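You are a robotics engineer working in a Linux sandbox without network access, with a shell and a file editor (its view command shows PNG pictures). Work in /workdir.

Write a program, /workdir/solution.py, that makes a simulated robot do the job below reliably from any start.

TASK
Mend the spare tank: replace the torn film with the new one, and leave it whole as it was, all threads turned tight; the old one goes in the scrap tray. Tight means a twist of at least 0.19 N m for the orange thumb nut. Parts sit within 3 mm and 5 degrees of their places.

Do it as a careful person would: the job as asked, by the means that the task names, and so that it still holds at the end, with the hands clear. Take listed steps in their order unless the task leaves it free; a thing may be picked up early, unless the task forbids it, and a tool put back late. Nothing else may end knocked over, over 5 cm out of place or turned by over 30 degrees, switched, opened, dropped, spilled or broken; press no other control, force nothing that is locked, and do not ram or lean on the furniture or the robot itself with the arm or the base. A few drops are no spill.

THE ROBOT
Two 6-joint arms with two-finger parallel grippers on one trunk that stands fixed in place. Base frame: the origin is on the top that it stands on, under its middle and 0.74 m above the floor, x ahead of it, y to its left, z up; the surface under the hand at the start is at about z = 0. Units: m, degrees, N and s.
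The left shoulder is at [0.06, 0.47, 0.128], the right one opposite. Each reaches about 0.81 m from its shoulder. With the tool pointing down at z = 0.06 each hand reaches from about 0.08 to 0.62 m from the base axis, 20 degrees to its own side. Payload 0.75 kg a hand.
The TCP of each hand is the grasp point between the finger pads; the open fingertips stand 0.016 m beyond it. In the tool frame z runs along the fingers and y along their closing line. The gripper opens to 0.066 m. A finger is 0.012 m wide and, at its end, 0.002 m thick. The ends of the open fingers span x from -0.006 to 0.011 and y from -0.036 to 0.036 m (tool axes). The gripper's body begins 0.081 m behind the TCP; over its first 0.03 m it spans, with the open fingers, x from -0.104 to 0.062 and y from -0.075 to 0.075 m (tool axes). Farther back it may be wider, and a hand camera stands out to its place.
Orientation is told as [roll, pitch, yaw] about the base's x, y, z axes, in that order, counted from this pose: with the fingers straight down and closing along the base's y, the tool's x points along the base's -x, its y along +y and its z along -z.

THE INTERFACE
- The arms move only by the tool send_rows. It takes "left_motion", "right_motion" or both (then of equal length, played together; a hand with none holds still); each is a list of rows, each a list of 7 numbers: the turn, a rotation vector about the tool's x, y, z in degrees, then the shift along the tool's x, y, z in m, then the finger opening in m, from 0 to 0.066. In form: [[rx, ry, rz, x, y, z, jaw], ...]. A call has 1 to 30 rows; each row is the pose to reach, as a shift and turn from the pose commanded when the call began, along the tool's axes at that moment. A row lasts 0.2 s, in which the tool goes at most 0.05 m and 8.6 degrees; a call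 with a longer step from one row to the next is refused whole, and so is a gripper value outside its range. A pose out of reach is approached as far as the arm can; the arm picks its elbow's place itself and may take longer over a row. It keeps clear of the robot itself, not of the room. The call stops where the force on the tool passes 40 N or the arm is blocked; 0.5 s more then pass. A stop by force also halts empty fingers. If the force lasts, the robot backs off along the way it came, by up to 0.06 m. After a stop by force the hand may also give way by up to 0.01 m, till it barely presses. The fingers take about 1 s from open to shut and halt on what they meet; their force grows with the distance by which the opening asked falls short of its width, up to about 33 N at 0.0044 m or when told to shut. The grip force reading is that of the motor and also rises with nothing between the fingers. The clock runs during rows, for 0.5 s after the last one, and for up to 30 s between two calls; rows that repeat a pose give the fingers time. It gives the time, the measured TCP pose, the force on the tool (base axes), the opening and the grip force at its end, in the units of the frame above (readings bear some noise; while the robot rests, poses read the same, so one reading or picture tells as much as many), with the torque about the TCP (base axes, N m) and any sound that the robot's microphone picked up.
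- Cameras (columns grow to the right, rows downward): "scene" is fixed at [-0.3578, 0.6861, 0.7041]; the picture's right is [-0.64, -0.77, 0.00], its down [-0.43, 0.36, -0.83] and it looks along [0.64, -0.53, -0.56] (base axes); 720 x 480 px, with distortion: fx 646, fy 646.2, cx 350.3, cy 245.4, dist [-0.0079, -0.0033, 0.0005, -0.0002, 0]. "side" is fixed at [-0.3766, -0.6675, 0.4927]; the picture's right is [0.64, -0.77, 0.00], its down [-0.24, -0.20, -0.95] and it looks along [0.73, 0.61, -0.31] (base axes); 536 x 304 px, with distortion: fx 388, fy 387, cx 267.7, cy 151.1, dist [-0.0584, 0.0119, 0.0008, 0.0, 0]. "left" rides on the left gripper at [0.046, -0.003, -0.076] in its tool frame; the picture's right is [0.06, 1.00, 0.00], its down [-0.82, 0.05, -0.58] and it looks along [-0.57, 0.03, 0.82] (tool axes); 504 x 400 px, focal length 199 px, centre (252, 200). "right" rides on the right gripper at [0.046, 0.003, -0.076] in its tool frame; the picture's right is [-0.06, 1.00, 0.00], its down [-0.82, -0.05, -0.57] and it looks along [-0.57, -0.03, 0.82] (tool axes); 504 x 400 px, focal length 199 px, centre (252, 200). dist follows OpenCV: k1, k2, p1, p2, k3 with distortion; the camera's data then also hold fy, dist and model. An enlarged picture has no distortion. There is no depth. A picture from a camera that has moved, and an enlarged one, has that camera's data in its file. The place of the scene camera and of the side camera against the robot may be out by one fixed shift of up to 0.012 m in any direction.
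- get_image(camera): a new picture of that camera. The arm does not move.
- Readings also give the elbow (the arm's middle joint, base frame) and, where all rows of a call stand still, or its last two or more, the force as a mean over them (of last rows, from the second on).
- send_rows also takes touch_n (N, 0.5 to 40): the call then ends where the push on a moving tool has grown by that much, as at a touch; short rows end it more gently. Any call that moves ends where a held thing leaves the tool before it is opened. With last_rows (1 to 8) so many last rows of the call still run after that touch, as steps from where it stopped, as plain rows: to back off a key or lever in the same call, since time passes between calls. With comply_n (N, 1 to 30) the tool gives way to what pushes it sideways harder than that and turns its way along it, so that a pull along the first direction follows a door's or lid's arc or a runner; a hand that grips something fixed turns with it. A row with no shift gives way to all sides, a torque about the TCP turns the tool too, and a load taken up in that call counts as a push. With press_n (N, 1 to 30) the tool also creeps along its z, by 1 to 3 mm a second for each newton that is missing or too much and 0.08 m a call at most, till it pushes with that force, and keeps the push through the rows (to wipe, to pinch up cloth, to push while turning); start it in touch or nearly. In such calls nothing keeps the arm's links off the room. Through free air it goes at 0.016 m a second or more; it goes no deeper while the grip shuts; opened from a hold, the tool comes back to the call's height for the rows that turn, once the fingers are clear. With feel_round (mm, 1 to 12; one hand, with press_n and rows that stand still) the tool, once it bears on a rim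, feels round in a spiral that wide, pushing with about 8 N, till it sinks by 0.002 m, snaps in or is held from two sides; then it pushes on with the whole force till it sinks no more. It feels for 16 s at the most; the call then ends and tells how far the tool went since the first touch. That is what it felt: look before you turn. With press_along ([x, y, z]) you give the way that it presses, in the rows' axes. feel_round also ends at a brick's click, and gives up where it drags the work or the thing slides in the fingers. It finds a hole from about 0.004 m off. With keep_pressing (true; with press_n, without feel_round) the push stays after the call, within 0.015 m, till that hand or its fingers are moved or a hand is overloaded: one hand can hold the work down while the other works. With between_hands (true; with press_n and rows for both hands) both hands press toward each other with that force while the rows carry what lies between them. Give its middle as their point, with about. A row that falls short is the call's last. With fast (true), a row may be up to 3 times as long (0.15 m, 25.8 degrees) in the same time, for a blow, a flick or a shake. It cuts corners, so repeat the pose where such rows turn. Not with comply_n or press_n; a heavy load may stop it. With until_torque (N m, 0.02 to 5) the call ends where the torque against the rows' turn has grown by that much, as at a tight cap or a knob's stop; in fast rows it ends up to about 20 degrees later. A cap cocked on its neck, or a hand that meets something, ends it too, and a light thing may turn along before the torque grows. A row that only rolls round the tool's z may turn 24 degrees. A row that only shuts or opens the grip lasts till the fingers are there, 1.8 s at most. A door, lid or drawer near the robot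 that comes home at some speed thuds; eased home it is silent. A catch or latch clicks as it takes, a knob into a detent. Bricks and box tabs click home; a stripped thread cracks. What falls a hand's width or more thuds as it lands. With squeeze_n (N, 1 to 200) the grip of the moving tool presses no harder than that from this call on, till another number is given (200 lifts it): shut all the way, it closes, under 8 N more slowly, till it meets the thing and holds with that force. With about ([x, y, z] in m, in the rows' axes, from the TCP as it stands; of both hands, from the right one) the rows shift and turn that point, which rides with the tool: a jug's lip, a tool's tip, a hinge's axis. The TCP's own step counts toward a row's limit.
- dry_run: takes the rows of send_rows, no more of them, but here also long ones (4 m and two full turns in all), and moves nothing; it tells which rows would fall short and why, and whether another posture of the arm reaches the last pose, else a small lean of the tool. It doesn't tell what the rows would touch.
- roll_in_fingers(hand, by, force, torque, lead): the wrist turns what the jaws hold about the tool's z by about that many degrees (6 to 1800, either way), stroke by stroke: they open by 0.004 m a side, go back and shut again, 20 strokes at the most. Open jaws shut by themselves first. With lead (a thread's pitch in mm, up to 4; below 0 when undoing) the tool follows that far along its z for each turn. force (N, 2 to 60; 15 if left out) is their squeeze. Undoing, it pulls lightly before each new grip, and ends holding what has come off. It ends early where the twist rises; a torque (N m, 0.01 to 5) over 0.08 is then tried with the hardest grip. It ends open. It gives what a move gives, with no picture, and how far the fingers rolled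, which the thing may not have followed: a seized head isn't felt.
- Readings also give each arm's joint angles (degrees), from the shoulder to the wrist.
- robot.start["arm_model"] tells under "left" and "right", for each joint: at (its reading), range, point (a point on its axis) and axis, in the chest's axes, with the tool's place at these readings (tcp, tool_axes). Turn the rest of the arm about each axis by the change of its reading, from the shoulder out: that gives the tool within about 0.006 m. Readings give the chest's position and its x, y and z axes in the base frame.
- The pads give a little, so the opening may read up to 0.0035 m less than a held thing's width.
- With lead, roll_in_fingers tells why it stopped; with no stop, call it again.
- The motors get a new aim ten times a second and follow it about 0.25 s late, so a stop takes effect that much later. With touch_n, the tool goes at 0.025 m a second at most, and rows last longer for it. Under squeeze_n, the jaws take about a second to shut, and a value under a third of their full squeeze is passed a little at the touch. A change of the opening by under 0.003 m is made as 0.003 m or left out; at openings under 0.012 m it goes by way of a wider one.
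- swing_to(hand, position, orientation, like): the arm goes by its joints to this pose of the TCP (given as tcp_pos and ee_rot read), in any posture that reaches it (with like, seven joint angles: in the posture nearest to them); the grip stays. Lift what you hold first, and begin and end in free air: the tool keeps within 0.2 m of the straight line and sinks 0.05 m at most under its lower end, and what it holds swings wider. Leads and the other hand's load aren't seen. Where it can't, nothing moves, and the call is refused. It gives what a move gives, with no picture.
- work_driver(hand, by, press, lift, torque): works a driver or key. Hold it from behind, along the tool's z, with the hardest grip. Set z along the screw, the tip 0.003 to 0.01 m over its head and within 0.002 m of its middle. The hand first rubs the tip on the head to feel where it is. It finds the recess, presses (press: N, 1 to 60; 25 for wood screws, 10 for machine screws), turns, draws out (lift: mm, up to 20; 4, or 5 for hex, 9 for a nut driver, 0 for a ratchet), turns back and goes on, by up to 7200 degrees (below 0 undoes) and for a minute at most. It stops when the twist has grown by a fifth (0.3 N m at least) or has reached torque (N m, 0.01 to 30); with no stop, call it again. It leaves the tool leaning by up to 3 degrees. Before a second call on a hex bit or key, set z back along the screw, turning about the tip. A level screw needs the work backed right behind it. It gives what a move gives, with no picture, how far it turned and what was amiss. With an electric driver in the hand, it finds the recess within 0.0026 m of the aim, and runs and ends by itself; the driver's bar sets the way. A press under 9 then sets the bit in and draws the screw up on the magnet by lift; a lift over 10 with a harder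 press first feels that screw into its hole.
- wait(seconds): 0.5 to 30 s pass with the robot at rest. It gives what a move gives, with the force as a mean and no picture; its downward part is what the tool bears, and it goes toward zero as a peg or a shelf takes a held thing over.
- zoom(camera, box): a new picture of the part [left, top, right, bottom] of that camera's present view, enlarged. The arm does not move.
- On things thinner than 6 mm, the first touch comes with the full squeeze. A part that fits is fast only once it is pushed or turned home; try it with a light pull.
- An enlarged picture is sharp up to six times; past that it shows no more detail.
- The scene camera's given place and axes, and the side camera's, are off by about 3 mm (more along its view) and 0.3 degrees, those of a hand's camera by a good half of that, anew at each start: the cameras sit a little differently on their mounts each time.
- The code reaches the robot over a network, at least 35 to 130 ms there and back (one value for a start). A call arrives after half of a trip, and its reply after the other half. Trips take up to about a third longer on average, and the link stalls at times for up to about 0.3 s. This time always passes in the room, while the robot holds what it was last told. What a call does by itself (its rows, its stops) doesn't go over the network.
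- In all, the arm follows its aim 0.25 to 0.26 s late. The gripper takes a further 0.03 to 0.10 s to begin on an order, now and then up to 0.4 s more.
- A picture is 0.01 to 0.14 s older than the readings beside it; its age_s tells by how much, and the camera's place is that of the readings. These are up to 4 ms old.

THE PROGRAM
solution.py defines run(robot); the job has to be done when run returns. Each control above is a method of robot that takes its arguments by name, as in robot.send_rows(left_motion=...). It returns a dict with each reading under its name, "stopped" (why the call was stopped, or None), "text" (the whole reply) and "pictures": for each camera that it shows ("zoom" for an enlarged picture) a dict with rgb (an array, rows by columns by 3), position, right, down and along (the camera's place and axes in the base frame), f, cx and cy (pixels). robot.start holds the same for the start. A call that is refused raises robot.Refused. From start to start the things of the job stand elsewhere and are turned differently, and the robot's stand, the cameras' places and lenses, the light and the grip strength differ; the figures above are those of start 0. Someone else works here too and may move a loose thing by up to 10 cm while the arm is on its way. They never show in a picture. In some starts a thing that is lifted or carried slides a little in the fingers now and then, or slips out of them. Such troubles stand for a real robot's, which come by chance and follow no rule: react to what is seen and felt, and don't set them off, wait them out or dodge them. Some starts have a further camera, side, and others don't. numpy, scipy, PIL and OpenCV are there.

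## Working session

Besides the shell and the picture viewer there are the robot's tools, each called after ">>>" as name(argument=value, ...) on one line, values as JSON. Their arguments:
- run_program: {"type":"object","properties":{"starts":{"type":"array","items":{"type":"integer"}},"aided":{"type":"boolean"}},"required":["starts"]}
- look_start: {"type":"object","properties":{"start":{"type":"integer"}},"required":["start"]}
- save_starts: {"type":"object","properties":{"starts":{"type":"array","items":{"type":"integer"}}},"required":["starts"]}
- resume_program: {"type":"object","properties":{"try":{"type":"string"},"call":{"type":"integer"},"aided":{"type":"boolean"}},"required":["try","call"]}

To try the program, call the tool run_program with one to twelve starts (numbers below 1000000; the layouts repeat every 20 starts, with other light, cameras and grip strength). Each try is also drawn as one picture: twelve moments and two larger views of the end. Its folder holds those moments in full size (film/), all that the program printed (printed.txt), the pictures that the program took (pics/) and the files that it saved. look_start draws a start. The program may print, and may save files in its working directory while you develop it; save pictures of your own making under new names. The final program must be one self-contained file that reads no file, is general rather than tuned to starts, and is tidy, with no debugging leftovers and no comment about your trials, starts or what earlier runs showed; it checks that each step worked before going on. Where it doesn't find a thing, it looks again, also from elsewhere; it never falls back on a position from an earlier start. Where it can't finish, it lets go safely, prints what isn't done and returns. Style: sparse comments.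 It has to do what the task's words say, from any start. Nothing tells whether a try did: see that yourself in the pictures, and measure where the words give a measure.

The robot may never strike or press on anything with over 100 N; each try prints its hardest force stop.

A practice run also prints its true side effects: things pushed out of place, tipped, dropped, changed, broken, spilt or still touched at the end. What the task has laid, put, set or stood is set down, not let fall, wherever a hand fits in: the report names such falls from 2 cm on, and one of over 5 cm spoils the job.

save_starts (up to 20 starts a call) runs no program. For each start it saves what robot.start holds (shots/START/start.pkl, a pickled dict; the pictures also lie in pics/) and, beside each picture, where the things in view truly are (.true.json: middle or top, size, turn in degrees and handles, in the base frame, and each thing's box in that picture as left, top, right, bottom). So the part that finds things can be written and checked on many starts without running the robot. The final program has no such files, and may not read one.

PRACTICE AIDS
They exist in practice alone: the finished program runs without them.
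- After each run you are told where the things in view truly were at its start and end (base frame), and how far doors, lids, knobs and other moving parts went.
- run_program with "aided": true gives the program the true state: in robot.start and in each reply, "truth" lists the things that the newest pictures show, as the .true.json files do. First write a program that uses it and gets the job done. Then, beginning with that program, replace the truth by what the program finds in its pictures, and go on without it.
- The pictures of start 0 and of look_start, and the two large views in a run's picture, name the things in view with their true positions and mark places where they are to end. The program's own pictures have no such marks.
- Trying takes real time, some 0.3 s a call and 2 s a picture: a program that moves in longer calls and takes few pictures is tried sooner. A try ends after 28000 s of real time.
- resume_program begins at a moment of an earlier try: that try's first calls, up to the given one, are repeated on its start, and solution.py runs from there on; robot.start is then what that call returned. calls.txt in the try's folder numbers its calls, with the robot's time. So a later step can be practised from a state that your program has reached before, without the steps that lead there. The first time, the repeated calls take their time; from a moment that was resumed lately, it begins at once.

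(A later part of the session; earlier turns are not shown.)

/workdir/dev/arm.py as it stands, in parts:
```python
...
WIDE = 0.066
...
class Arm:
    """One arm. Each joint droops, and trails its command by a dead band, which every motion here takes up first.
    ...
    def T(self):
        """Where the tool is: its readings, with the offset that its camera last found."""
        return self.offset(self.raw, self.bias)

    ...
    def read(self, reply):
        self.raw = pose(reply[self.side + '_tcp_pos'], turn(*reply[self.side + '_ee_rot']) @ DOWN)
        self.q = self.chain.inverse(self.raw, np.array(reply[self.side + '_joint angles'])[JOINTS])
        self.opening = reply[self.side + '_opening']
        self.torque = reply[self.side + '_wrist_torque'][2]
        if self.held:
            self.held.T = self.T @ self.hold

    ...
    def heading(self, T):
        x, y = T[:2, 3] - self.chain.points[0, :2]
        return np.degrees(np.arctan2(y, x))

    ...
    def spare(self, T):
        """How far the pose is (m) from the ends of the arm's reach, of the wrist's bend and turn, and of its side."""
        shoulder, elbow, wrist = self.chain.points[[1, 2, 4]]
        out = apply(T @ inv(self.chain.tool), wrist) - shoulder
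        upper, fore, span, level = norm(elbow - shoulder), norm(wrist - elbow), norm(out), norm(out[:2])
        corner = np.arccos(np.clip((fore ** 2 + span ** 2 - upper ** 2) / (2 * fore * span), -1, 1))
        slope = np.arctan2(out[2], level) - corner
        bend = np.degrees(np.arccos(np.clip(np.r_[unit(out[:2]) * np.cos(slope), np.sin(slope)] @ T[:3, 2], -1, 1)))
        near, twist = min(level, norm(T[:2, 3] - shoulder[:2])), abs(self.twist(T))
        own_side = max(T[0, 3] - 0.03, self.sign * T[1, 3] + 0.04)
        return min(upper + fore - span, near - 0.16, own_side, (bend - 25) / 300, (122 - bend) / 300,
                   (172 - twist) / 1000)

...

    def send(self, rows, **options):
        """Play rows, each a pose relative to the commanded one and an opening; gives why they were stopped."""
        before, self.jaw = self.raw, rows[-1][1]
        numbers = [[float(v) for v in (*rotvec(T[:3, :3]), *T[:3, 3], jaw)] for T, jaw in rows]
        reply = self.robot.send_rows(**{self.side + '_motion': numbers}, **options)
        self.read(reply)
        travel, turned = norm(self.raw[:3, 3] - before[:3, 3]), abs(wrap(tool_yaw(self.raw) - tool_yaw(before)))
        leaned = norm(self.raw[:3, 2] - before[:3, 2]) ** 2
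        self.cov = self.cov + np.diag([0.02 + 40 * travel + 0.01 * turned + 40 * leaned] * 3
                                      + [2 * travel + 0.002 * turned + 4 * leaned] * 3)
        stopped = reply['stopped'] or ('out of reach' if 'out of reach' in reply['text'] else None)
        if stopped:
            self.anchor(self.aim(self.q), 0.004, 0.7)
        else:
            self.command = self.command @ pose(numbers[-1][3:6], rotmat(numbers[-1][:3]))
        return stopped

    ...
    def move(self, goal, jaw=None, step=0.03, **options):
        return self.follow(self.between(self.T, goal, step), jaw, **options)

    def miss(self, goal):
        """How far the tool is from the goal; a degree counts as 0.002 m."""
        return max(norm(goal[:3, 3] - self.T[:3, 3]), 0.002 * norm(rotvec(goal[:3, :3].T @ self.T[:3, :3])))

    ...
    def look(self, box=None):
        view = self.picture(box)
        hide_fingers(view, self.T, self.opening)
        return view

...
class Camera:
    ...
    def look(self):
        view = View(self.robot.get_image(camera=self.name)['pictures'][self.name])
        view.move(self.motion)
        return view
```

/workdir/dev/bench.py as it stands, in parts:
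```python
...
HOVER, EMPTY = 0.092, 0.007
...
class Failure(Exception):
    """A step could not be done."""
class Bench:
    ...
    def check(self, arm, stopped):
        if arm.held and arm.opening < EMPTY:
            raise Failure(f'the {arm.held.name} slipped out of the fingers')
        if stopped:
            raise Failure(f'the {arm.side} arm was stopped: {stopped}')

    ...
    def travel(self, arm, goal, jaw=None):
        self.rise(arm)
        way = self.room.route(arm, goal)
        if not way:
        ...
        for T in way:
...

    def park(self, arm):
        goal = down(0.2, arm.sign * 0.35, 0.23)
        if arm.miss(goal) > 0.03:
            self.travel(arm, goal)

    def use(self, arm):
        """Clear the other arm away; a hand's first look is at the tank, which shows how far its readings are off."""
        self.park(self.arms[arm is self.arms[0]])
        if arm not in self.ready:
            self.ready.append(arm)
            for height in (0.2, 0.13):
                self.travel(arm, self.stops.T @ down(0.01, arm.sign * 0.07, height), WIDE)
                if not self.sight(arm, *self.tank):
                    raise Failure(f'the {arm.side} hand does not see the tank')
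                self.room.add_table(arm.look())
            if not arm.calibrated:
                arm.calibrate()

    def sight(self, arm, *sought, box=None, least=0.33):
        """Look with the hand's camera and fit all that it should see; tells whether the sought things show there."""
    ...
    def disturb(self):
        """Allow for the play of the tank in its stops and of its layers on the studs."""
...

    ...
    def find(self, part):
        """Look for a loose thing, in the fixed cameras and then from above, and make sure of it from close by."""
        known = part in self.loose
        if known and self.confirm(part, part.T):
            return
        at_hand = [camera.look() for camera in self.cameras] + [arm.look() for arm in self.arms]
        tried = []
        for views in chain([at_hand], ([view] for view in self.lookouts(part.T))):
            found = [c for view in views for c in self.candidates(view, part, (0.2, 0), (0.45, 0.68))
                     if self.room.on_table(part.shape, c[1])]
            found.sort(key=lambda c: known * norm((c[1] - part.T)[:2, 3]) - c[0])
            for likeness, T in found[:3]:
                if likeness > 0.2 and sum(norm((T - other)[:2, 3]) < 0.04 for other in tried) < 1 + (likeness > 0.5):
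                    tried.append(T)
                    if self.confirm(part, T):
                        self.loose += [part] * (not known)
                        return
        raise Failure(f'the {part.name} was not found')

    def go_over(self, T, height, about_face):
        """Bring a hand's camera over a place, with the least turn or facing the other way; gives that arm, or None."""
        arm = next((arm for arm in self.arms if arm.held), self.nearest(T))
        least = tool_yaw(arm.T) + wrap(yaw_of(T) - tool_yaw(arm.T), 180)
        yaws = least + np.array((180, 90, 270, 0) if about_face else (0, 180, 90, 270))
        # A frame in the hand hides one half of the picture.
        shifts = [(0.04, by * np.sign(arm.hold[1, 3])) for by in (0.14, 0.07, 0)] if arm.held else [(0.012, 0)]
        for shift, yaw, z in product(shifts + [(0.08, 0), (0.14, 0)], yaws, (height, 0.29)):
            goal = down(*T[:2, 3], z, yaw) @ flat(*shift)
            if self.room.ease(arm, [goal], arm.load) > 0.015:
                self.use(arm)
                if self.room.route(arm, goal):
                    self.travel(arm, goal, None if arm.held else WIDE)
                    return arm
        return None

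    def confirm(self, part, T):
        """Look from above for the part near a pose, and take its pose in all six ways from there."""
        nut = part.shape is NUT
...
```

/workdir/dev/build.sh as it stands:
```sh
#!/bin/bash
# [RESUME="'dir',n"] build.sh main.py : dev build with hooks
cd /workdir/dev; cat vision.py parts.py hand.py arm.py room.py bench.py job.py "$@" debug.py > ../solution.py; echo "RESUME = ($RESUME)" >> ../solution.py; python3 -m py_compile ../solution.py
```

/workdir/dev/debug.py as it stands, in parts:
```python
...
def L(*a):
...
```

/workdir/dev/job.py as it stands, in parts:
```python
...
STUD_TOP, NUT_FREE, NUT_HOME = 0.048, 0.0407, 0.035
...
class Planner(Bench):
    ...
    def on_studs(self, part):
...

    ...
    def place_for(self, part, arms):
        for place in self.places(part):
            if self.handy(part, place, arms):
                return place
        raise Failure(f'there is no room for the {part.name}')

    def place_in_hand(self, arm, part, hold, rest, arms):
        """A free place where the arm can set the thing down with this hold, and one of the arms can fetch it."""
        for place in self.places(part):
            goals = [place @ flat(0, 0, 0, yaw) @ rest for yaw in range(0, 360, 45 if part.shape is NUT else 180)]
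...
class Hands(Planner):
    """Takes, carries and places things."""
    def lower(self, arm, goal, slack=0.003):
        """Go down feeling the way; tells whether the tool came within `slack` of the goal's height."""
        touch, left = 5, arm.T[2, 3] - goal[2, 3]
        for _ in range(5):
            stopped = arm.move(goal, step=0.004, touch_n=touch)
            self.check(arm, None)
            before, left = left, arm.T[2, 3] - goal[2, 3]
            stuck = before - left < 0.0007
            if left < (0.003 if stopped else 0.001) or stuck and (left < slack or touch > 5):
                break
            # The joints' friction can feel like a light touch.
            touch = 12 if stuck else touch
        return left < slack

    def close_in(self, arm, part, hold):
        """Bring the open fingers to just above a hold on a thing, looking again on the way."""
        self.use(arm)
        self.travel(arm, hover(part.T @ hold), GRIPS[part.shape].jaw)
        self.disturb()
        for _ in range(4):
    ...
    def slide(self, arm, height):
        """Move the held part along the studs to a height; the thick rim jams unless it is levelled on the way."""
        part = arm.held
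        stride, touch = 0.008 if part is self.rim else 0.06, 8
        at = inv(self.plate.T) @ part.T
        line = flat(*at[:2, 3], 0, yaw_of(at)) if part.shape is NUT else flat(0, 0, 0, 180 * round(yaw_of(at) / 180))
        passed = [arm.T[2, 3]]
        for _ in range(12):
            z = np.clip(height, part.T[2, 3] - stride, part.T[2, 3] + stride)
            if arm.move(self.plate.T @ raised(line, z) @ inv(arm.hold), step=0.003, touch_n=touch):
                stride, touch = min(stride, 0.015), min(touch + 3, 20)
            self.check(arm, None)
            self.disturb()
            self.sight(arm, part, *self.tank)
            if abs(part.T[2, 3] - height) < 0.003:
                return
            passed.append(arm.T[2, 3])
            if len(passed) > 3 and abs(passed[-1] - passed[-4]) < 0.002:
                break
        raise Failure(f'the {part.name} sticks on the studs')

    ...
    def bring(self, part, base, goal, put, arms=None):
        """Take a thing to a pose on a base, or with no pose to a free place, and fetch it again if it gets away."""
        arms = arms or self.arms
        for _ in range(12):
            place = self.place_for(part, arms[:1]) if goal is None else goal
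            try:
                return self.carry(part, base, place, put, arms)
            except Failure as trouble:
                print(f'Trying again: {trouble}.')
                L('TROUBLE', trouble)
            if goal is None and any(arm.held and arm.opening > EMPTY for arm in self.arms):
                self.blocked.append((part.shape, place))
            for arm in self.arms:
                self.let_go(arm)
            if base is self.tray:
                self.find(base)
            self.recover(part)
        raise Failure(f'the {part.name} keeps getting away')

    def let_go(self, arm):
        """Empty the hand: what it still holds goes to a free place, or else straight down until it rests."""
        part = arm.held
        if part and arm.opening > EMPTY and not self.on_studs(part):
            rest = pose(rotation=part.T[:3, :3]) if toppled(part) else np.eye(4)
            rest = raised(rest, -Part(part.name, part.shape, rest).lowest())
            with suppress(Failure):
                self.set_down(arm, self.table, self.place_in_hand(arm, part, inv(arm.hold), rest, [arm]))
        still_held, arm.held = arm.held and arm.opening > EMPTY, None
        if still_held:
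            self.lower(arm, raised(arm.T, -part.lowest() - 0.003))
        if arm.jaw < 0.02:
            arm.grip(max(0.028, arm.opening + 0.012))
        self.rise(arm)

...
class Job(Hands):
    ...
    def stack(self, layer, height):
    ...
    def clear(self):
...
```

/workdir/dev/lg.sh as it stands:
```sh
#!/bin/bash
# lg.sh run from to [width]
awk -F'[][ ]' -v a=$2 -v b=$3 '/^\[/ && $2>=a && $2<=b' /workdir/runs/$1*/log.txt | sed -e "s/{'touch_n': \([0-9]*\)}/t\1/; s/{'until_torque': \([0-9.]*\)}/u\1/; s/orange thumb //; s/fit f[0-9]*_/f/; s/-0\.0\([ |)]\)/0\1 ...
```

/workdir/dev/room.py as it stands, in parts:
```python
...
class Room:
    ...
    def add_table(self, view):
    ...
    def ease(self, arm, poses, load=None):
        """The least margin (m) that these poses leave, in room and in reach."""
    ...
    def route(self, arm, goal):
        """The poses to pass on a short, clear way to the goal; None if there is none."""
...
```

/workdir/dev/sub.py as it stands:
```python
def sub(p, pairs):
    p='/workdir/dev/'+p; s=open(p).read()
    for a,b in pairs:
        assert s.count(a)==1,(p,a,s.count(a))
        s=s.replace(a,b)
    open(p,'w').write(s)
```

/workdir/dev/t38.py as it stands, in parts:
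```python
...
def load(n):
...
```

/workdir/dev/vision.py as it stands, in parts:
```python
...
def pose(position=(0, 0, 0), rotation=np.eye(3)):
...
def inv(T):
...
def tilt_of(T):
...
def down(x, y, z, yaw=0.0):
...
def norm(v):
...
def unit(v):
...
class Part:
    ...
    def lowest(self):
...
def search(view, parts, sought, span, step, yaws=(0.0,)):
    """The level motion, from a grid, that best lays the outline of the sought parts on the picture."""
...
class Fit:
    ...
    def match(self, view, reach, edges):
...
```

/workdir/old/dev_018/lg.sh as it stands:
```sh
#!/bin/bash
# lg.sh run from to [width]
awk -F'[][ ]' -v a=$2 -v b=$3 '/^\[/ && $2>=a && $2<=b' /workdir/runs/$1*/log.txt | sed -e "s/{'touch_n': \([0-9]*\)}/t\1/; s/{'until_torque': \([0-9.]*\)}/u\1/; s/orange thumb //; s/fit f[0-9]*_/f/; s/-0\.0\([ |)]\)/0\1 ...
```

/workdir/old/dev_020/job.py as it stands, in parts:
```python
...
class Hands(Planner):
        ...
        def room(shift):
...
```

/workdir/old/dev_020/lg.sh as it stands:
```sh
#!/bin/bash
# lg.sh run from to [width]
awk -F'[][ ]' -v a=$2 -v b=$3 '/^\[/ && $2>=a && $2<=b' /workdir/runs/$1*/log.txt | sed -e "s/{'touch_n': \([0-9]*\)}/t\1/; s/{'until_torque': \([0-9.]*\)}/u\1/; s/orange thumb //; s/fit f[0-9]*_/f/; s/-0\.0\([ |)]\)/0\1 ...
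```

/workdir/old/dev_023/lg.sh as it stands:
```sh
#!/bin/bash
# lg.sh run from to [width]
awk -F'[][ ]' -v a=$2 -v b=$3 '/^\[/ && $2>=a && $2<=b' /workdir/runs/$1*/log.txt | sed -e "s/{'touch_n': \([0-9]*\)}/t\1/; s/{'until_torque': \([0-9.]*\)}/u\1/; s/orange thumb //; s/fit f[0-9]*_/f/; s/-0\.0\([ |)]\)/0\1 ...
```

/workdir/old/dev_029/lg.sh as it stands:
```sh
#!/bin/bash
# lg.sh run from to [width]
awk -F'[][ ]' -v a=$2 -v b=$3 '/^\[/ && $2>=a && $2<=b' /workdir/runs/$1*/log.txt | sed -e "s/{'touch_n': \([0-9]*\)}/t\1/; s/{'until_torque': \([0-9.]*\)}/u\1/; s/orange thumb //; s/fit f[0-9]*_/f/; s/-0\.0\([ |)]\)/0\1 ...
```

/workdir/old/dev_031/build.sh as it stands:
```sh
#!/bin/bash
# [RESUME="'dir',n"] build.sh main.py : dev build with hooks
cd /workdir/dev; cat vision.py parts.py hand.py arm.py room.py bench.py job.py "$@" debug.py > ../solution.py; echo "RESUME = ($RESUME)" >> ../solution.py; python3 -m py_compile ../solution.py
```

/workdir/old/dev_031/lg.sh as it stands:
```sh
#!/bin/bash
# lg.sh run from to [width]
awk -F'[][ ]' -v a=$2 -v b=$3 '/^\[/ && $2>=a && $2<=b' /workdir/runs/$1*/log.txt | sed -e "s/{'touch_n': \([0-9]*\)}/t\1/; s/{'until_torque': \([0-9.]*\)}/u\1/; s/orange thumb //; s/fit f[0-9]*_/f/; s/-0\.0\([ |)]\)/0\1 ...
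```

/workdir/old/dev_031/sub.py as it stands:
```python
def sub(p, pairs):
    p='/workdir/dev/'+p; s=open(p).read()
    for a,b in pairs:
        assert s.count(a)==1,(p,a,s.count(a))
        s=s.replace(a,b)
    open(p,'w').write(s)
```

```bash
cd /workdir; dev/lg.sh 030_start310 179 199 215 | grep -v "register<sight\|TRUTH torn"; echo; dev/lg.sh 030_start307 182 202 215 | grep -v "register<sight\|TRUTH torn"; echo; dev/lg.sh 032_start123 185 200 215 | grep send
```

```text
[179 463s] send l 9 t5 [186.6 79.9 36.9] [-0.1 -2.2 -85.9] F [-0.2 1.5 0.9] Tz 0.06 op 29.7 0 lower<approach
[180 465s] send l 2 [186.6 80.5 36.2] [0.0 -2.0 -86.0] F [-1.4 -0.2 3.5] Tz -0.01 op 14.5 32.7 grip<take
[180 465s] TRUTH red gasket (241 60 21 y-90 t0)
[180 465s] TRUTH black tank rim (241 60 25 y-90 t0)
[181 467s] send l 5 t8 [184.7 81.3 38.5] [-0.2 -1.4 -86.0] F [-0.4 0.8 -1.4] Tz 0 op 14.5 32.9 STOP row 5 slide<take
[181 467s] TRUTH red gasket (239 62 21 y-90 t0)
[181 467s] TRUTH black tank rim (239 61 26 y-90 t1)
[181 467s] TRUTH steel bottom plate (240 61 24 y-90 t0)
[182 467s] f080 <genexpr><register stop 24/44 plat 21/47 torn 18/53 gask 38/50 rim 211/315 (235.1 55.2 16.2|0.7 0.5 0.1) arm [-0.16 0.26 -0.95 -0.03 0.04 -0.01]
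[183 469s] send l 5 t11 [184.8 81.4 38.7] [0.0 -1.3 -86.1] F [1.1 -4.1 -6.1] Tz 0.01 op 14.5 33.0 slide<take
[183 469s] TRUTH black tank rim (239 61 27 y-90 t1)
[184 469s] TRUTH black tank rim (239 62 27 y-90 t1)
[184 469s] f081 <genexpr><register stop 24/44 plat 20/46 torn 21/49 gask 37/50 rim 237/334 (235.3 55.0 17.4|1.0 0.5 0) arm [0.05 0.02 0.03 0.01 -0. -0.01]
[185 471s] send l 5 t11 [184.5 81.6 41. ] [0.4 -2.1 -86.0] F [3.3 -10.2 -6.9] Tz -0.15 op 14.7 32.7 slide<take
[185 471s] TRUTH black tank rim (239 61 28 y-90 t2)
[186 471s] f082 <genexpr><register stop 23/41 plat 23/49 torn 21/51 gask 39/48 rim 243/344 (235.1 55.1 19.2|1.5 0.5 0.1) arm [0.1 0.01 0.15 -0. 0. 0.01]
[187 473s] send l 5 t11 [184.5 81.5 45.7] [0.7 -3.2 -85.9] F [1.0 -10.2 -7.0] Tz -0.21 op 14.7 33.2 slide<take
[187 473s] TRUTH black tank rim (239 61 31 y-90 t4)
[188 473s] f083 <genexpr><register stop 22/39 plat 7/16 torn 32/58 gask 39/49 rim 202/333 (234.8 54.1 25.0|1.3 1.7 0.2) arm [-0.02 -0.01 -0.06 0.01 0.02 -0.01]
[189 475s] send l 5 t11 [183.9 81.7 50. ] [2.2 -4.6 -86.3] F [2.0 -10.4 -6.4] Tz -0.16 op 14.7 33.2 slide<take
[189 475s] TRUTH black tank rim (239 61 36 y-90 t5)
[190 475s] f084 <genexpr><register stop 24/41 plat 1/7 torn 28/60 gask 36/56 rim 182/323 (234.6 53.9 30.1|2.0 0.6 0) arm [-0.19 -0.07 0.06 -0.02 0.01 -0.02]
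[191 478s] send l 5 t11 [183.7 82.4 55.8] [2.7 -6.3 -86.2] F [-0.3 -9.6 -6.9] Tz -0.17 op 14.7 32.9 slide<take
[191 478s] TRUTH red gasket (239 62 22 y-90 t1)
[191 478s] TRUTH black tank rim (239 61 42 y-90 t5)
[191 478s] TRUTH steel bottom plate (239 61 25 y-90 t1)
[192 478s] TRUTH black tank rim (239 61 43 y-90 t5)
[192 478s] f085 <genexpr><register stop 31/45 torn 39/56 gask 62/74 (236.3 53.3 12.0|0 0 0.4) rim 204/351 (234.9 54.3 36.3|1.5 -0.3 0.2) arm [-0.03 -0.35 0.54 -0.14 -0. 0.05]
[193 480s] send l 5 t11 [183.7 82.5 63.1] [2.2 -7.9 -86.4] F [0.2 -9.6 -7.2] Tz -0.04 op 14.7 33.1 slide<take
[193 480s] TRUTH red gasket (239 62 21 y-90 t0)
[193 480s] TRUTH black tank rim (238 61 49 y-90 t5)
[193 480s] TRUTH steel bottom plate (239 61 24 y-90 t0)
[194 480s] f086 <genexpr><register stop 29/49 torn 36/54 (235.8 54.5 8.0|0.0 0 0.4) gask 60/71 (235.9 53.6 12.0|0 0 0.3) rim 167/328 (234.8 53.5 43.5|0.5 0 0.2) arm [-0.13 0.15 -0.23 0.06 0.05 -0.02]
[195 482s] send l 5 t11 [184.2 84.1 71.5] [1.6 -9.9 -86.4] F [-0.3 -9.0 -6.9] Tz 0 op 14.7 32.8 slide<take
[195 482s] TRUTH red gasket (239 62 23 y-90 t2)
[195 482s] TRUTH black tank rim (238 62 57 y-90 t4)
[195 482s] TRUTH steel bottom plate (239 61 26 y-90 t2)
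[196 482s] f088 <genexpr><register stop 37/48 torn 22/54 gask 68/89 (236.3 53.4 12.0|0 0 0.4) rim 301/444 (235.4 55.7 49.7|2.3 -0.2 0.1) arm [0.37 -0.02 0.71 -0.03 -0.09 0.06]
[197 484s] send l 5 t11 [184.4 84.7 78.5] [1.4 -12.0 -86.4] F [0.3 -7.9 -6.2] Tz -0.02 op 14.7 33.3 slide<take
[197 484s] TRUTH red gasket (239 62 23 y-90 t1)
[197 484s] TRUTH black tank rim (238 62 64 y-90 t3)
[197 484s] TRUTH steel bottom plate (239 61 26 y-90 t1)
[198 484s] f089 <genexpr><register stop 33/40 torn 17/61 gask 74/106 (236.1 53.7 12.0|0 0 0.6) rim 383/439 (235.2 56.4 54.5|3.4 -0.4 0) arm [-0.07 0.04 0.08 0. 0.02 0.02]
[199 486s] send l 4 [189.1 89.8 98.9] [1.3 -11.3 -85.6] F [0.0 -0.3 -6.0] Tz -0.06 op 14.7 33.5 rise<travel
[199 486s] TRUTH red gasket (239 61 21 y-90 t0)
[199 486s] TRUTH black tank rim (244 68 84 y-89 t4)
[199 486s] TRUTH steel bottom plate (240 60 24 y-90 t0)

[182 453s] send l 9 t5 [188.7 140.4 36.6] [-3.3 -0.7 -90.9] F [-0.4 -0.5 0.9] Tz 0.01 op 29.6 0 lower<approach
[183 454s] send l 2 [188.6 140.4 34.9] [-3.1 -0.9 -90.9] F [0.5 -0.9 4.6] Tz 0.09 op 14.6 32.7 grip<take
[184 456s] send l 5 t8 [188.2 141.6 36.8] [-3.2 -0.6 -90.9] F [0.0 -1.1 -1.9] Tz -0.02 op 14.6 33.0 STOP row 5 slide<take
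[184 456s] TRUTH red gasket (238 112 21 y-90 t0)
[184 456s] TRUTH black tank rim (238 112 26 y-90 t1)
[185 456s] f081 <genexpr><register stop 47/51 plat 37/50 torn 0/52 gask 20/54 rim 192/304 (236.0 113.9 16.1|0.5 0.2 0.4) arm [0.72 0.31 -0.26 -0.07 0.04 0.17]
[186 458s] send l 5 t11 [188.4 141.6 37. ] [-3.6 -0.8 -91.0] F [0.2 -4.9 -6.1] Tz 0.07 op 14.6 32.9 slide<take
[186 458s] TRUTH black tank rim (239 112 26 y-90 t1)
[187 458s] f082 <genexpr><register stop 46/51 plat 42/52 torn 3/48 (235.9 112.0 8.0|0.0 0 0.4) gask 19/52 rim 194/302 (235.3 113.3 16.4|0.4 0.6 0.1) arm [0.03 -0.07 0.03 -0.04 0.02 0.03]
[188 460s] send l 5 t11 [188.6 141.5 42.8] [-3.3 -0.7 -91.1] F [1.1 -4.8 -6.3] Tz 0 op 14.6 32.8 slide<take
[188 460s] TRUTH black tank rim (239 111 31 y-90 t1)
[189 460s] f083 <genexpr><register stop 46/51 plat 23/47 torn 6/53 gask 27/47 rim 185/330 (235.4 113.3 21.8|1.2 0.7 0) arm [-0.13 0. 0.17 -0.02 0.03 0. ]
[190 462s] send l 5 t11 [187.9 141.7 47.8] [-2.7 -1.4 -90.9] F [2.3 -7.5 -7.2] Tz -0.04 op 14.7 32.7 slide<take
[190 462s] TRUTH black tank rim (239 111 36 y-90 t2)
[191 462s] f084 <genexpr><register stop 45/48 plat 11/22 torn 7/53 gask 36/49 rim 204/339 (235.0 113.4 26.3|1.9 0.5 0.1) arm [-0.02 0.12 0.09 -0. 0.01 0.01]
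[192 464s] send l 5 t11 [187.9 141.8 52.8] [-2.5 -2.6 -90.8] F [1.1 -8.0 -6.4] Tz -0.12 op 14.7 33.0 slide<take
[192 464s] TRUTH black tank rim (239 111 40 y-90 t2)
[193 464s] f085 <genexpr><register stop 42/45 torn 15/62 gask 43/70 rim 248/363 (235.0 113.2 30.8|2.4 0.5 0.1) arm [0.07 -0.02 0.13 0.01 0.02 -0.01]
[194 466s] send l 5 t11 [188.1 142.3 59.3] [-1.9 -5.2 -90.9] F [2.4 -10.0 -6.1] Tz -0.04 op 14.7 32.8 slide<take
[194 466s] TRUTH black tank rim (238 111 47 y-90 t3)
[195 466s] f086 <genexpr><register stop 44/55 torn 20/52 gask 65/72 (235.8 112.6 12.0|0.0 0 -0.1) rim 282/373 (235.4 113.0 37.3|2.7 -0.3 -0.1) arm [0.59 0.03 -0.02 0.01 -0.07 -0.08]
[196 468s] send l 5 t11 [188.6 142.6 65.8] [-2.1 -7.6 -90.7] F [2.2 -8.3 -6.8] Tz -0.1 op 14.7 33.3 slide<take
[196 468s] TRUTH black tank rim (239 111 53 y-90 t3)
[197 468s] f087 <genexpr><register stop 42/47 torn 12/49 gask 68/78 (235.8 113.0 12.0|0.0 0 -0.1) rim 338/446 (235.2 112.8 43.3|3.0 -0.1 0.1) arm [0.42 -0.25 0.29 -0.02 -0.08 -0.02]
[198 470s] send l 5 t11 [189.1 142.9 71.9] [-2.4 -10.2 -90.6] F [1.2 -8.6 -6.4] Tz -0.04 op 14.7 32.7 slide<take
[198 470s] TRUTH black tank rim (239 111 58 y-90 t2)
[199 470s] f088 <genexpr><register stop 39/46 torn 17/54 gask 79/93 rim 356/444 (235.2 112.7 49.2|2.1 0.3 0.1) arm [0.38 -0.33 0.52 -0.03 -0.12 -0.02]
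[200 472s] send l 5 t11 [190.6 146.2 78.4] [-2.2 -11.7 -90.1] F [0.1 -2.1 -3.8] Tz 0.05 op 14.7 33.2 slide<take
[200 472s] TRUTH black tank rim (241 115 66 y-90 t1)
[201 472s] f089 <genexpr><register stop 35/40 torn 20/39 gask 84/87 (235.4 113.1 12.0|0.0 0 -0.1) rim 368/448 (236.5 116.0 55.8|0.7 0.2 0.4) arm [-0.07 -0.26 0.15 -0.02 -0.1 -0.1 ]
[202 473s] send l 4 [191. 148.4 94.3] [-2.5 -11.5 -90.0] F [-0.7 -0.8 -4.8] Tz -0.03 op 14.7 33.1 rise<travel
[202 473s] TRUTH black tank rim (242 117 81 y-89 t2)

[185 470s] send l 9 t5 [181.3 28.5 42.4] [-1.9 -3.5 -88.1] F [-0.4 0 1.4] Tz 0.02 op 30.4 0 lower<approach
[186 471s] send l 2 [181.3 28.4 42.1] [-2.0 -3.5 -88.1] F [-0.1 0.3 4.4] Tz -0.04 op 14.7 32.6 grip<take
[187 473s] send l 5 t8 [181.3 29.3 43.7] [-2.2 -3.0 -87.8] F [0.1 0.1 -1.6] Tz -0.06 op 14.7 33.4 STOP row 4 slide<take
[189 475s] send l 5 t11 [180.5 29.7 43.8] [-2.7 -3.1 -87.9] F [0.4 -1.7 -4.0] Tz 0.04 op 14.7 33.5 slide<take
[191 477s] send l 5 t11 [180.5 29.5 46.1] [-2.7 -2.8 -87.7] F [0.9 -4.7 -7.3] Tz 0.05 op 14.7 33.3 slide<take
[193 479s] send l 5 t11 [180.1 29.9 49.1] [-2.7 -3.6 -87.8] F [2.8 -9.5 -6.5] Tz -0.02 op 14.7 33.1 slide<take
[195 481s] send l 5 t11 [180.6 30. 55.4] [-3.0 -4.1 -87.9] F [0.1 -4.2 -4.6] Tz 0.06 op 14.7 32.9 slide<take
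[197 483s] send l 5 t11 [180.3 30.2 60.5] [-3.1 -4.4 -87.8] F [1.2 -4.1 -7.8] Tz 0.01 op 14.7 33.3 slide<take
[199 485s] send l 5 t11 [180.3 30.4 65.9] [-3.2 -4.3 -87.8] F [-0.5 -4.4 -6.6] Tz 0 op 14.7 32.9 slide<take
```

```bash
cd /workdir; python3 - <<'E'
import pickle
s=pickle.load(open('/workdir/shots/0/start.pkl','rb'))
for k in('left','right'): print(k,s['arm_model'][k]['range'],s['arm_model'][k]['at'],s['arm_model'][k]['axis'][0])
E
cat > /tmp/fx.py <<'E'
import re,glob,sys,numpy as np,collections
R=collections.defaultdict(list)
for d in sorted(sum((glob.glob('/workdir/runs/%s_*'%r) for r in '024 026 029 030 032 033'.split()),[])):
    try: lines=open(d+'/log.txt').read().split('\n')
    except OSError: continue
    cur=None; first=False
    for l in lines:
        m=re.match(r'\[(\d+) (\d+)s\] +(.*)',l)
        if not m: continue
        t=m[3]
        if t.startswith('CARRY'): cur=t.split()[1]
        if not t.startswith('send'): continue
        f=[float(v) for v in re.search(r' F \[(\S+) (\S+) (\S+)\]',t).groups()]
        who=t.split()[-1]
        if who.startswith('slide') or who in('travel<set_down','settle<slip_on','lower<slip_on','lower<is_on'): R[who,cur].append((np.hypot(*f[:2]),f[2],'STOP' in t))
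for k,v in sorted(R.items()):
    v=np.array(v); print(k,len(v),'Fxy pct',np.percentile(v[:,0],[50,90,97,100]).round(1),'Fz',np.percentile(v[:,1],[0,10,50,90,100]).round(1),'stops',int(v[:,2].sum()))
E
python3 /tmp/fx.py
```

```text
left [[-175.0, 175.0], [-104.0, 70.0], [0.0, 0.0], [2.0, 178.0], [-175.0, 175.0], [-105.0, 126.0], [-175.0, 175.0]] [50.39, 8.4, 0.01, 77.14, 0.03, 95.67, 50.06] [0.0, 0.0, -1.0]
right [[-175.0, 175.0], [-104.0, 70.0], [0.0, 0.0], [2.0, 178.0], [-175.0, 175.0], [-105.0, 126.0], [-175.0, 175.0]] [52.95, 20.81, 0.0, 65.46, 0.06, 95.09, 52.42] [0.0, 0.0, 1.0]
('lower<is_on', 'gasket') 91 Fxy pct [1.1 4.5 5.6 6.7] Fz [-1.3 -0.6  0.7  5.6 17.2] stops 25
('lower<is_on', 'new') 94 Fxy pct [1.3 4.1 5.1 7.7] Fz [-1.7 -0.7  0.4  3.5 17.7] stops 25
('lower<is_on', 'nut') 271 Fxy pct [1.2 2.6 3.8 8.2] Fz [-4.6 -1.9  0.4  3.4 10.3] stops 166
('lower<is_on', 'rim') 79 Fxy pct [1.1 3.3 4.2 5.4] Fz [-4.9 -3.8 -2.7 -1.3 10.5] stops 10
('lower<slip_on', 'gasket') 44 Fxy pct [1.6 3.5 3.8 4.5] Fz [-1.5 -0.7  1.5  4.9  6.5] stops 6
('lower<slip_on', 'new') 47 Fxy pct [1.4 4.4 6.3 8.1] Fz [-1.3 -0.6  1.5  4.3  5.8] stops 6
('lower<slip_on', 'rim') 42 Fxy pct [1.4 2.5 3.6 4.6] Fz [-2.6 -2.  -0.6  1.5  5.3] stops 10
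('settle<slip_on', 'gasket') 439 Fxy pct [ 2.7  4.3  6.3 13.6] Fz [-2.9 -1.5 -0.6  0.4  6.3] stops 0
('settle<slip_on', 'new') 414 Fxy pct [2.6 4.2 5.3 7.2] Fz [-3.2 -1.7 -0.7  0.2  1.2] stops 0
('settle<slip_on', 'nut') 1750 Fxy pct [2.3 3.8 4.5 6.9] Fz [-2.8 -1.3 -0.3  0.7  2. ] stops 0
('settle<slip_on', 'rim') 374 Fxy pct [2.8 4.4 4.9 5.7] Fz [-5.9 -4.9 -3.9 -3.  -1.7] stops 0
('slide<slip_on', 'gasket') 47 Fxy pct [ 1.1  5.5  8.9 10.7] Fz [-0.9 -0.2  0.9 23.2 34.3] stops 4
('slide<slip_on', 'new') 36 Fxy pct [0.8 2.3 4.5 5.2] Fz [0.  0.5 1.  2.6 4.6] stops 0
('slide<slip_on', 'rim') 110 Fxy pct [0.9 1.8 2.9 6.3] Fz [-4.  -3.4 -2.6 -1.8 -0.5] stops 0
('slide<take', 'gasket') 69 Fxy pct [0.7 2.1 4.1 5.9] Fz [-6.3 -2.4 -1.7 -1.2  0.2] stops 2
('slide<take', 'nut') 224 Fxy pct [0.7 1.4 1.9 4.9] Fz [-6.3 -2.2 -1.6 -0.9 -0.3] stops 0
('slide<take', 'rim') 366 Fxy pct [ 1.3  3.3  7.9 10.7] Fz [-7.8 -6.5 -5.5 -4.6 -1.4] stops 5
('slide<take', 'torn') 54 Fxy pct [0.6 1.6 2.7 3. ] Fz [-3.4 -2.6 -2.1 -1.4 -1.1] stops 1
('travel<set_down', 'gasket') 189 Fxy pct [2.1 3.1 3.4 5. ] Fz [-2.4 -1.3 -0.5  0.1  1.3] stops 0
('travel<set_down', 'nut') 250 Fxy pct [2.6 3.5 4.4 5.7] Fz [-4.1 -1.  -0.4  0.3  1.2] stops 0
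('travel<set_down', 'rim') 80 Fxy pct [2.4 3.1 3.5 4.9] Fz [-5.2 -4.6 -3.8 -3.2 -2.8] stops 0
('travel<set_down', 'torn') 153 Fxy pct [ 1.9  3.   5.6 10.4] Fz [-3.2 -1.7 -0.8  0.3  1.5] stops 0
```

```bash
cd /workdir; grep -n -A3 "^def unit" dev/vision.py; python3 - <<'E'
exec(open('/workdir/dev/sub.py').read())
sub('arm.py',[
("""        self.torque = reply[self.side + '_wrist_torque'][2]
""","""        self.force, self.torque = np.array(reply[self.side + '_ft_force']), reply[self.side + '_wrist_torque'][2]
"""),
('''        """How far the pose is (m) from the ends of the arm's reach, of the wrist's bend and turn, and of its side."""''',
 '''        """How far the pose is (m) from the ends of the arm's reach, of its joints' ranges, and of its own side."""'''),
("""                   (172 - twist) / 1000)""","""                   (172 - twist) / 1000, (160 - abs(self.heading(T))) / 300)"""),
("""    def send(self, rows, **options):""",'''    def relieve(self):
        """Let the next motion give way to a sideways push that is more than the joints' friction."""
        push = self.force * (1, 1, 0)
        self.command = pose(-0.0005 * max(0.0, norm(push) - 3.5) * unit(push)) @ self.command

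    def send(self, rows, **options):'''),
])
sub('job.py',[
("""        stride, touch = 0.008 if part is self.rim else 0.06, 8
""","""        stride, touch = (0.008, 15) if part is self.rim else (0.06, 8)
"""),
("""        passed = [arm.T[2, 3]]
        for _ in range(12):
""","""        passed = [arm.T]
        for _ in range(12):
"""),
("""            self.check(arm, None)
            self.disturb()
            self.sight(arm, part, *self.tank)
            if abs(part.T[2, 3] - height) < 0.003:
                return
            passed.append(arm.T[2, 3])
            if len(passed) > 3 and abs(passed[-1] - passed[-4]) < 0.002:
                break
        raise""","""            self.check(arm, None)
            arm.relieve()
            self.disturb()
            self.sight(arm, part, *self.tank)
            if abs(part.T[2, 3] - height) < 0.003:
                return
            passed.append(arm.T)
            # A part that binds low on the studs turns in the fingers, and would take the tank along.
            binds = abs(tilt_of(inv(passed[0]) @ arm.T)) > 6 and part.lowest() < STUD_TOP - 0.01
            if binds or len(passed) > 3 and abs((passed[-1] - passed[-4])[2, 3]) < 0.002:
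                break
        if passed[0][2, 3] < arm.T[2, 3]:
            self.lower(arm, passed[0])
        raise"""),
("""            if goal is None and any(arm.held and arm.opening > EMPTY for arm in self.arms):
""","""            if goal is None and not self.on_studs(part) and any(a.held and a.opening > EMPTY for a in self.arms):
"""),
("""                return place
        raise Failure(f'there is no room for the {part.name}')
""","""                return place
        if not self.blocked:
            raise Failure(f'there is no room for the {part.name}')
        self.blocked.clear()
        return self.place_for(part, arms)
"""),
])
sub('bench.py',[
("""                self.park(self.arms[arm is self.arms[0]])
                self.travel(arm, T, WIDE)
                view = arm.look()
                self.room.add_table(view)
                yield view
""","""                with suppress(Failure):
                    self.park(self.arms[arm is self.arms[0]])
                    self.travel(arm, T, WIDE)
                    view = arm.look()
                    self.room.add_table(view)
                    yield view
"""),
("""        at_hand = [camera.look() for camera in self.cameras] + [arm.look() for arm in self.arms]
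        tried = []
""","""        at_hand, tried = [source.look() for source in self.cameras + self.arms], []
        if not any(arm.held for arm in self.arms) and any([self.park(arm) for arm in self.arms]):
            at_hand += [camera.look() for camera in self.cameras]
"""),
("""        goal = down(0.2, arm.sign * 0.35, 0.23)
        if arm.miss(goal) > 0.03:
            self.travel(arm, goal)
""","""        \"\"\"Put an arm out of the way; tells whether it had to move.\"\"\"
        goal = down(0.2, arm.sign * 0.35, 0.23)
        away = arm.miss(goal) > 0.03
        if away:
            self.travel(arm, goal)
        return away
"""),
("""            if self.room.ease(arm, [goal], arm.load) > 0.015:
                self.use(arm)
                if self.room.route(arm, goal):
                    self.travel(arm, goal, None if arm.held else WIDE)
                    return arm
        return None
""","""            if self.room.ease(arm, [goal], arm.load) > 0.015:
                self.use(arm)
                if self.room.route(arm, goal):
                    with suppress(Failure):
                        self.travel(arm, goal, None if arm.held else WIDE)
                        return arm
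                    break
        return None
"""),
])
E
grep -n -A3 "^def tilt_of" dev/vision.py; cat dev/exp11.py
```

```text
81:def unit(v):
82-    return v / (np.linalg.norm(v, axis=-1, keepdims=True) + 1e-12)
83-
84-
57:def tilt_of(T):
58-    return float(np.degrees(np.arccos(np.clip(T[2, 2], -1, 1))))
59-
60-


# frame drop drill
_move = Arm.move
_drill = dict(left=0, rng=None, p=0)
def _dropping(self, goal, jaw=None, step=0.03, **options):
    rng, part = _drill['rng'], self.held
    if part and part.shape is not NUT and _drill['left'] and not options and part.lowest() > 0.012 and rng.random() < _drill['p']:
        _drill['left'] -= 1
        T = self.blend(self.T, goal, rng.uniform(0.05, 1))
        _move(self, T, jaw, step)
        L('DROP', part.name, P6(part.T), '<'.join(f.function for f in inspect.stack(0)[1:4]))
        self.grip(self.opening + 0.012); self.grip(0.0)
        return 'dropped'
    return _move(self, goal, jaw, step, **options)
Arm.move = _dropping
_bring = Hands.bring
def _b(self, part, base, goal, put, arms=None):
    _drill['rng'] = _drill['rng'] or np.random.default_rng(int(abs(self.arms[0].raw[0, 3]) * 1e7))
    _drill['left'], _drill['p'] = 1, 0.25 if put == self.slip_on else 0.4
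    return _bring(self, part, base, goal, put, arms)
Hands.bring = _b
_steps0 = Job.steps
Job.steps = lambda self: [s for s in _steps0(self) if 'tightening' not in s[0]]
```

```bash
cd /workdir; python3 - <<'E'
exec(open('/workdir/dev/sub.py').read())
sub('job.py',[
("""        passed = [arm.T]
""","""        hold, passed = arm.hold, [arm.T]
"""),
("""            # A part that binds low on the studs turns in the fingers, and would take the tank along.
            binds = abs(tilt_of(inv(passed[0]) @ arm.T)) > 6 and part.lowest() < STUD_TOP - 0.01
""","""            # A part that binds as it is lifted turns in the fingers, and would take the tank along.
            binds = part.lowest() < min(height, STUD_TOP) - 0.01 and tilt_of(inv(hold) @ arm.hold) > 6
"""),
])
E
cat > dev/exp14.py <<'E'


# drill: the rim's first lift begins with a sideways error in the command (even starts: with no relief)
_steps0 = Job.steps
Job.steps = lambda self: _steps0(self)[:3] + [('again', lambda: self.stack(self.rim, 0.015)), _steps0(self)[2], ('again', lambda: self.stack(self.rim, 0.015)), _steps0(self)[2]] + _steps0(self)[-1:]
_slide, _relieve, _n = Hands.slide, Arm.relieve, [0, 0]
def _s(self, arm, height):
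    Arm.relieve = _relieve
    if arm.held is self.rim and height > 0.05:
        if _n[1] == 0:
            _n[0] += 1
            inward = unit((arm.chain.points[0] - arm.T[:3, 3]) * (1, 1, 0))
            arm.command = pose(-(0.006, 0.006, -0.006)[(_n[0] - 1) % 3] * inward) @ arm.command
            if _n[0] == 2: Arm.relieve = lambda self: None
            L('DRILL', _n[0])
        try: _slide(self, arm, height); _n[1] = 0
        except Failure: _n[1] = 1; raise
    else: _slide(self, arm, height)
Hands.slide = _s
E
dev/build.sh exp14.py
```

```text
(no output)
```

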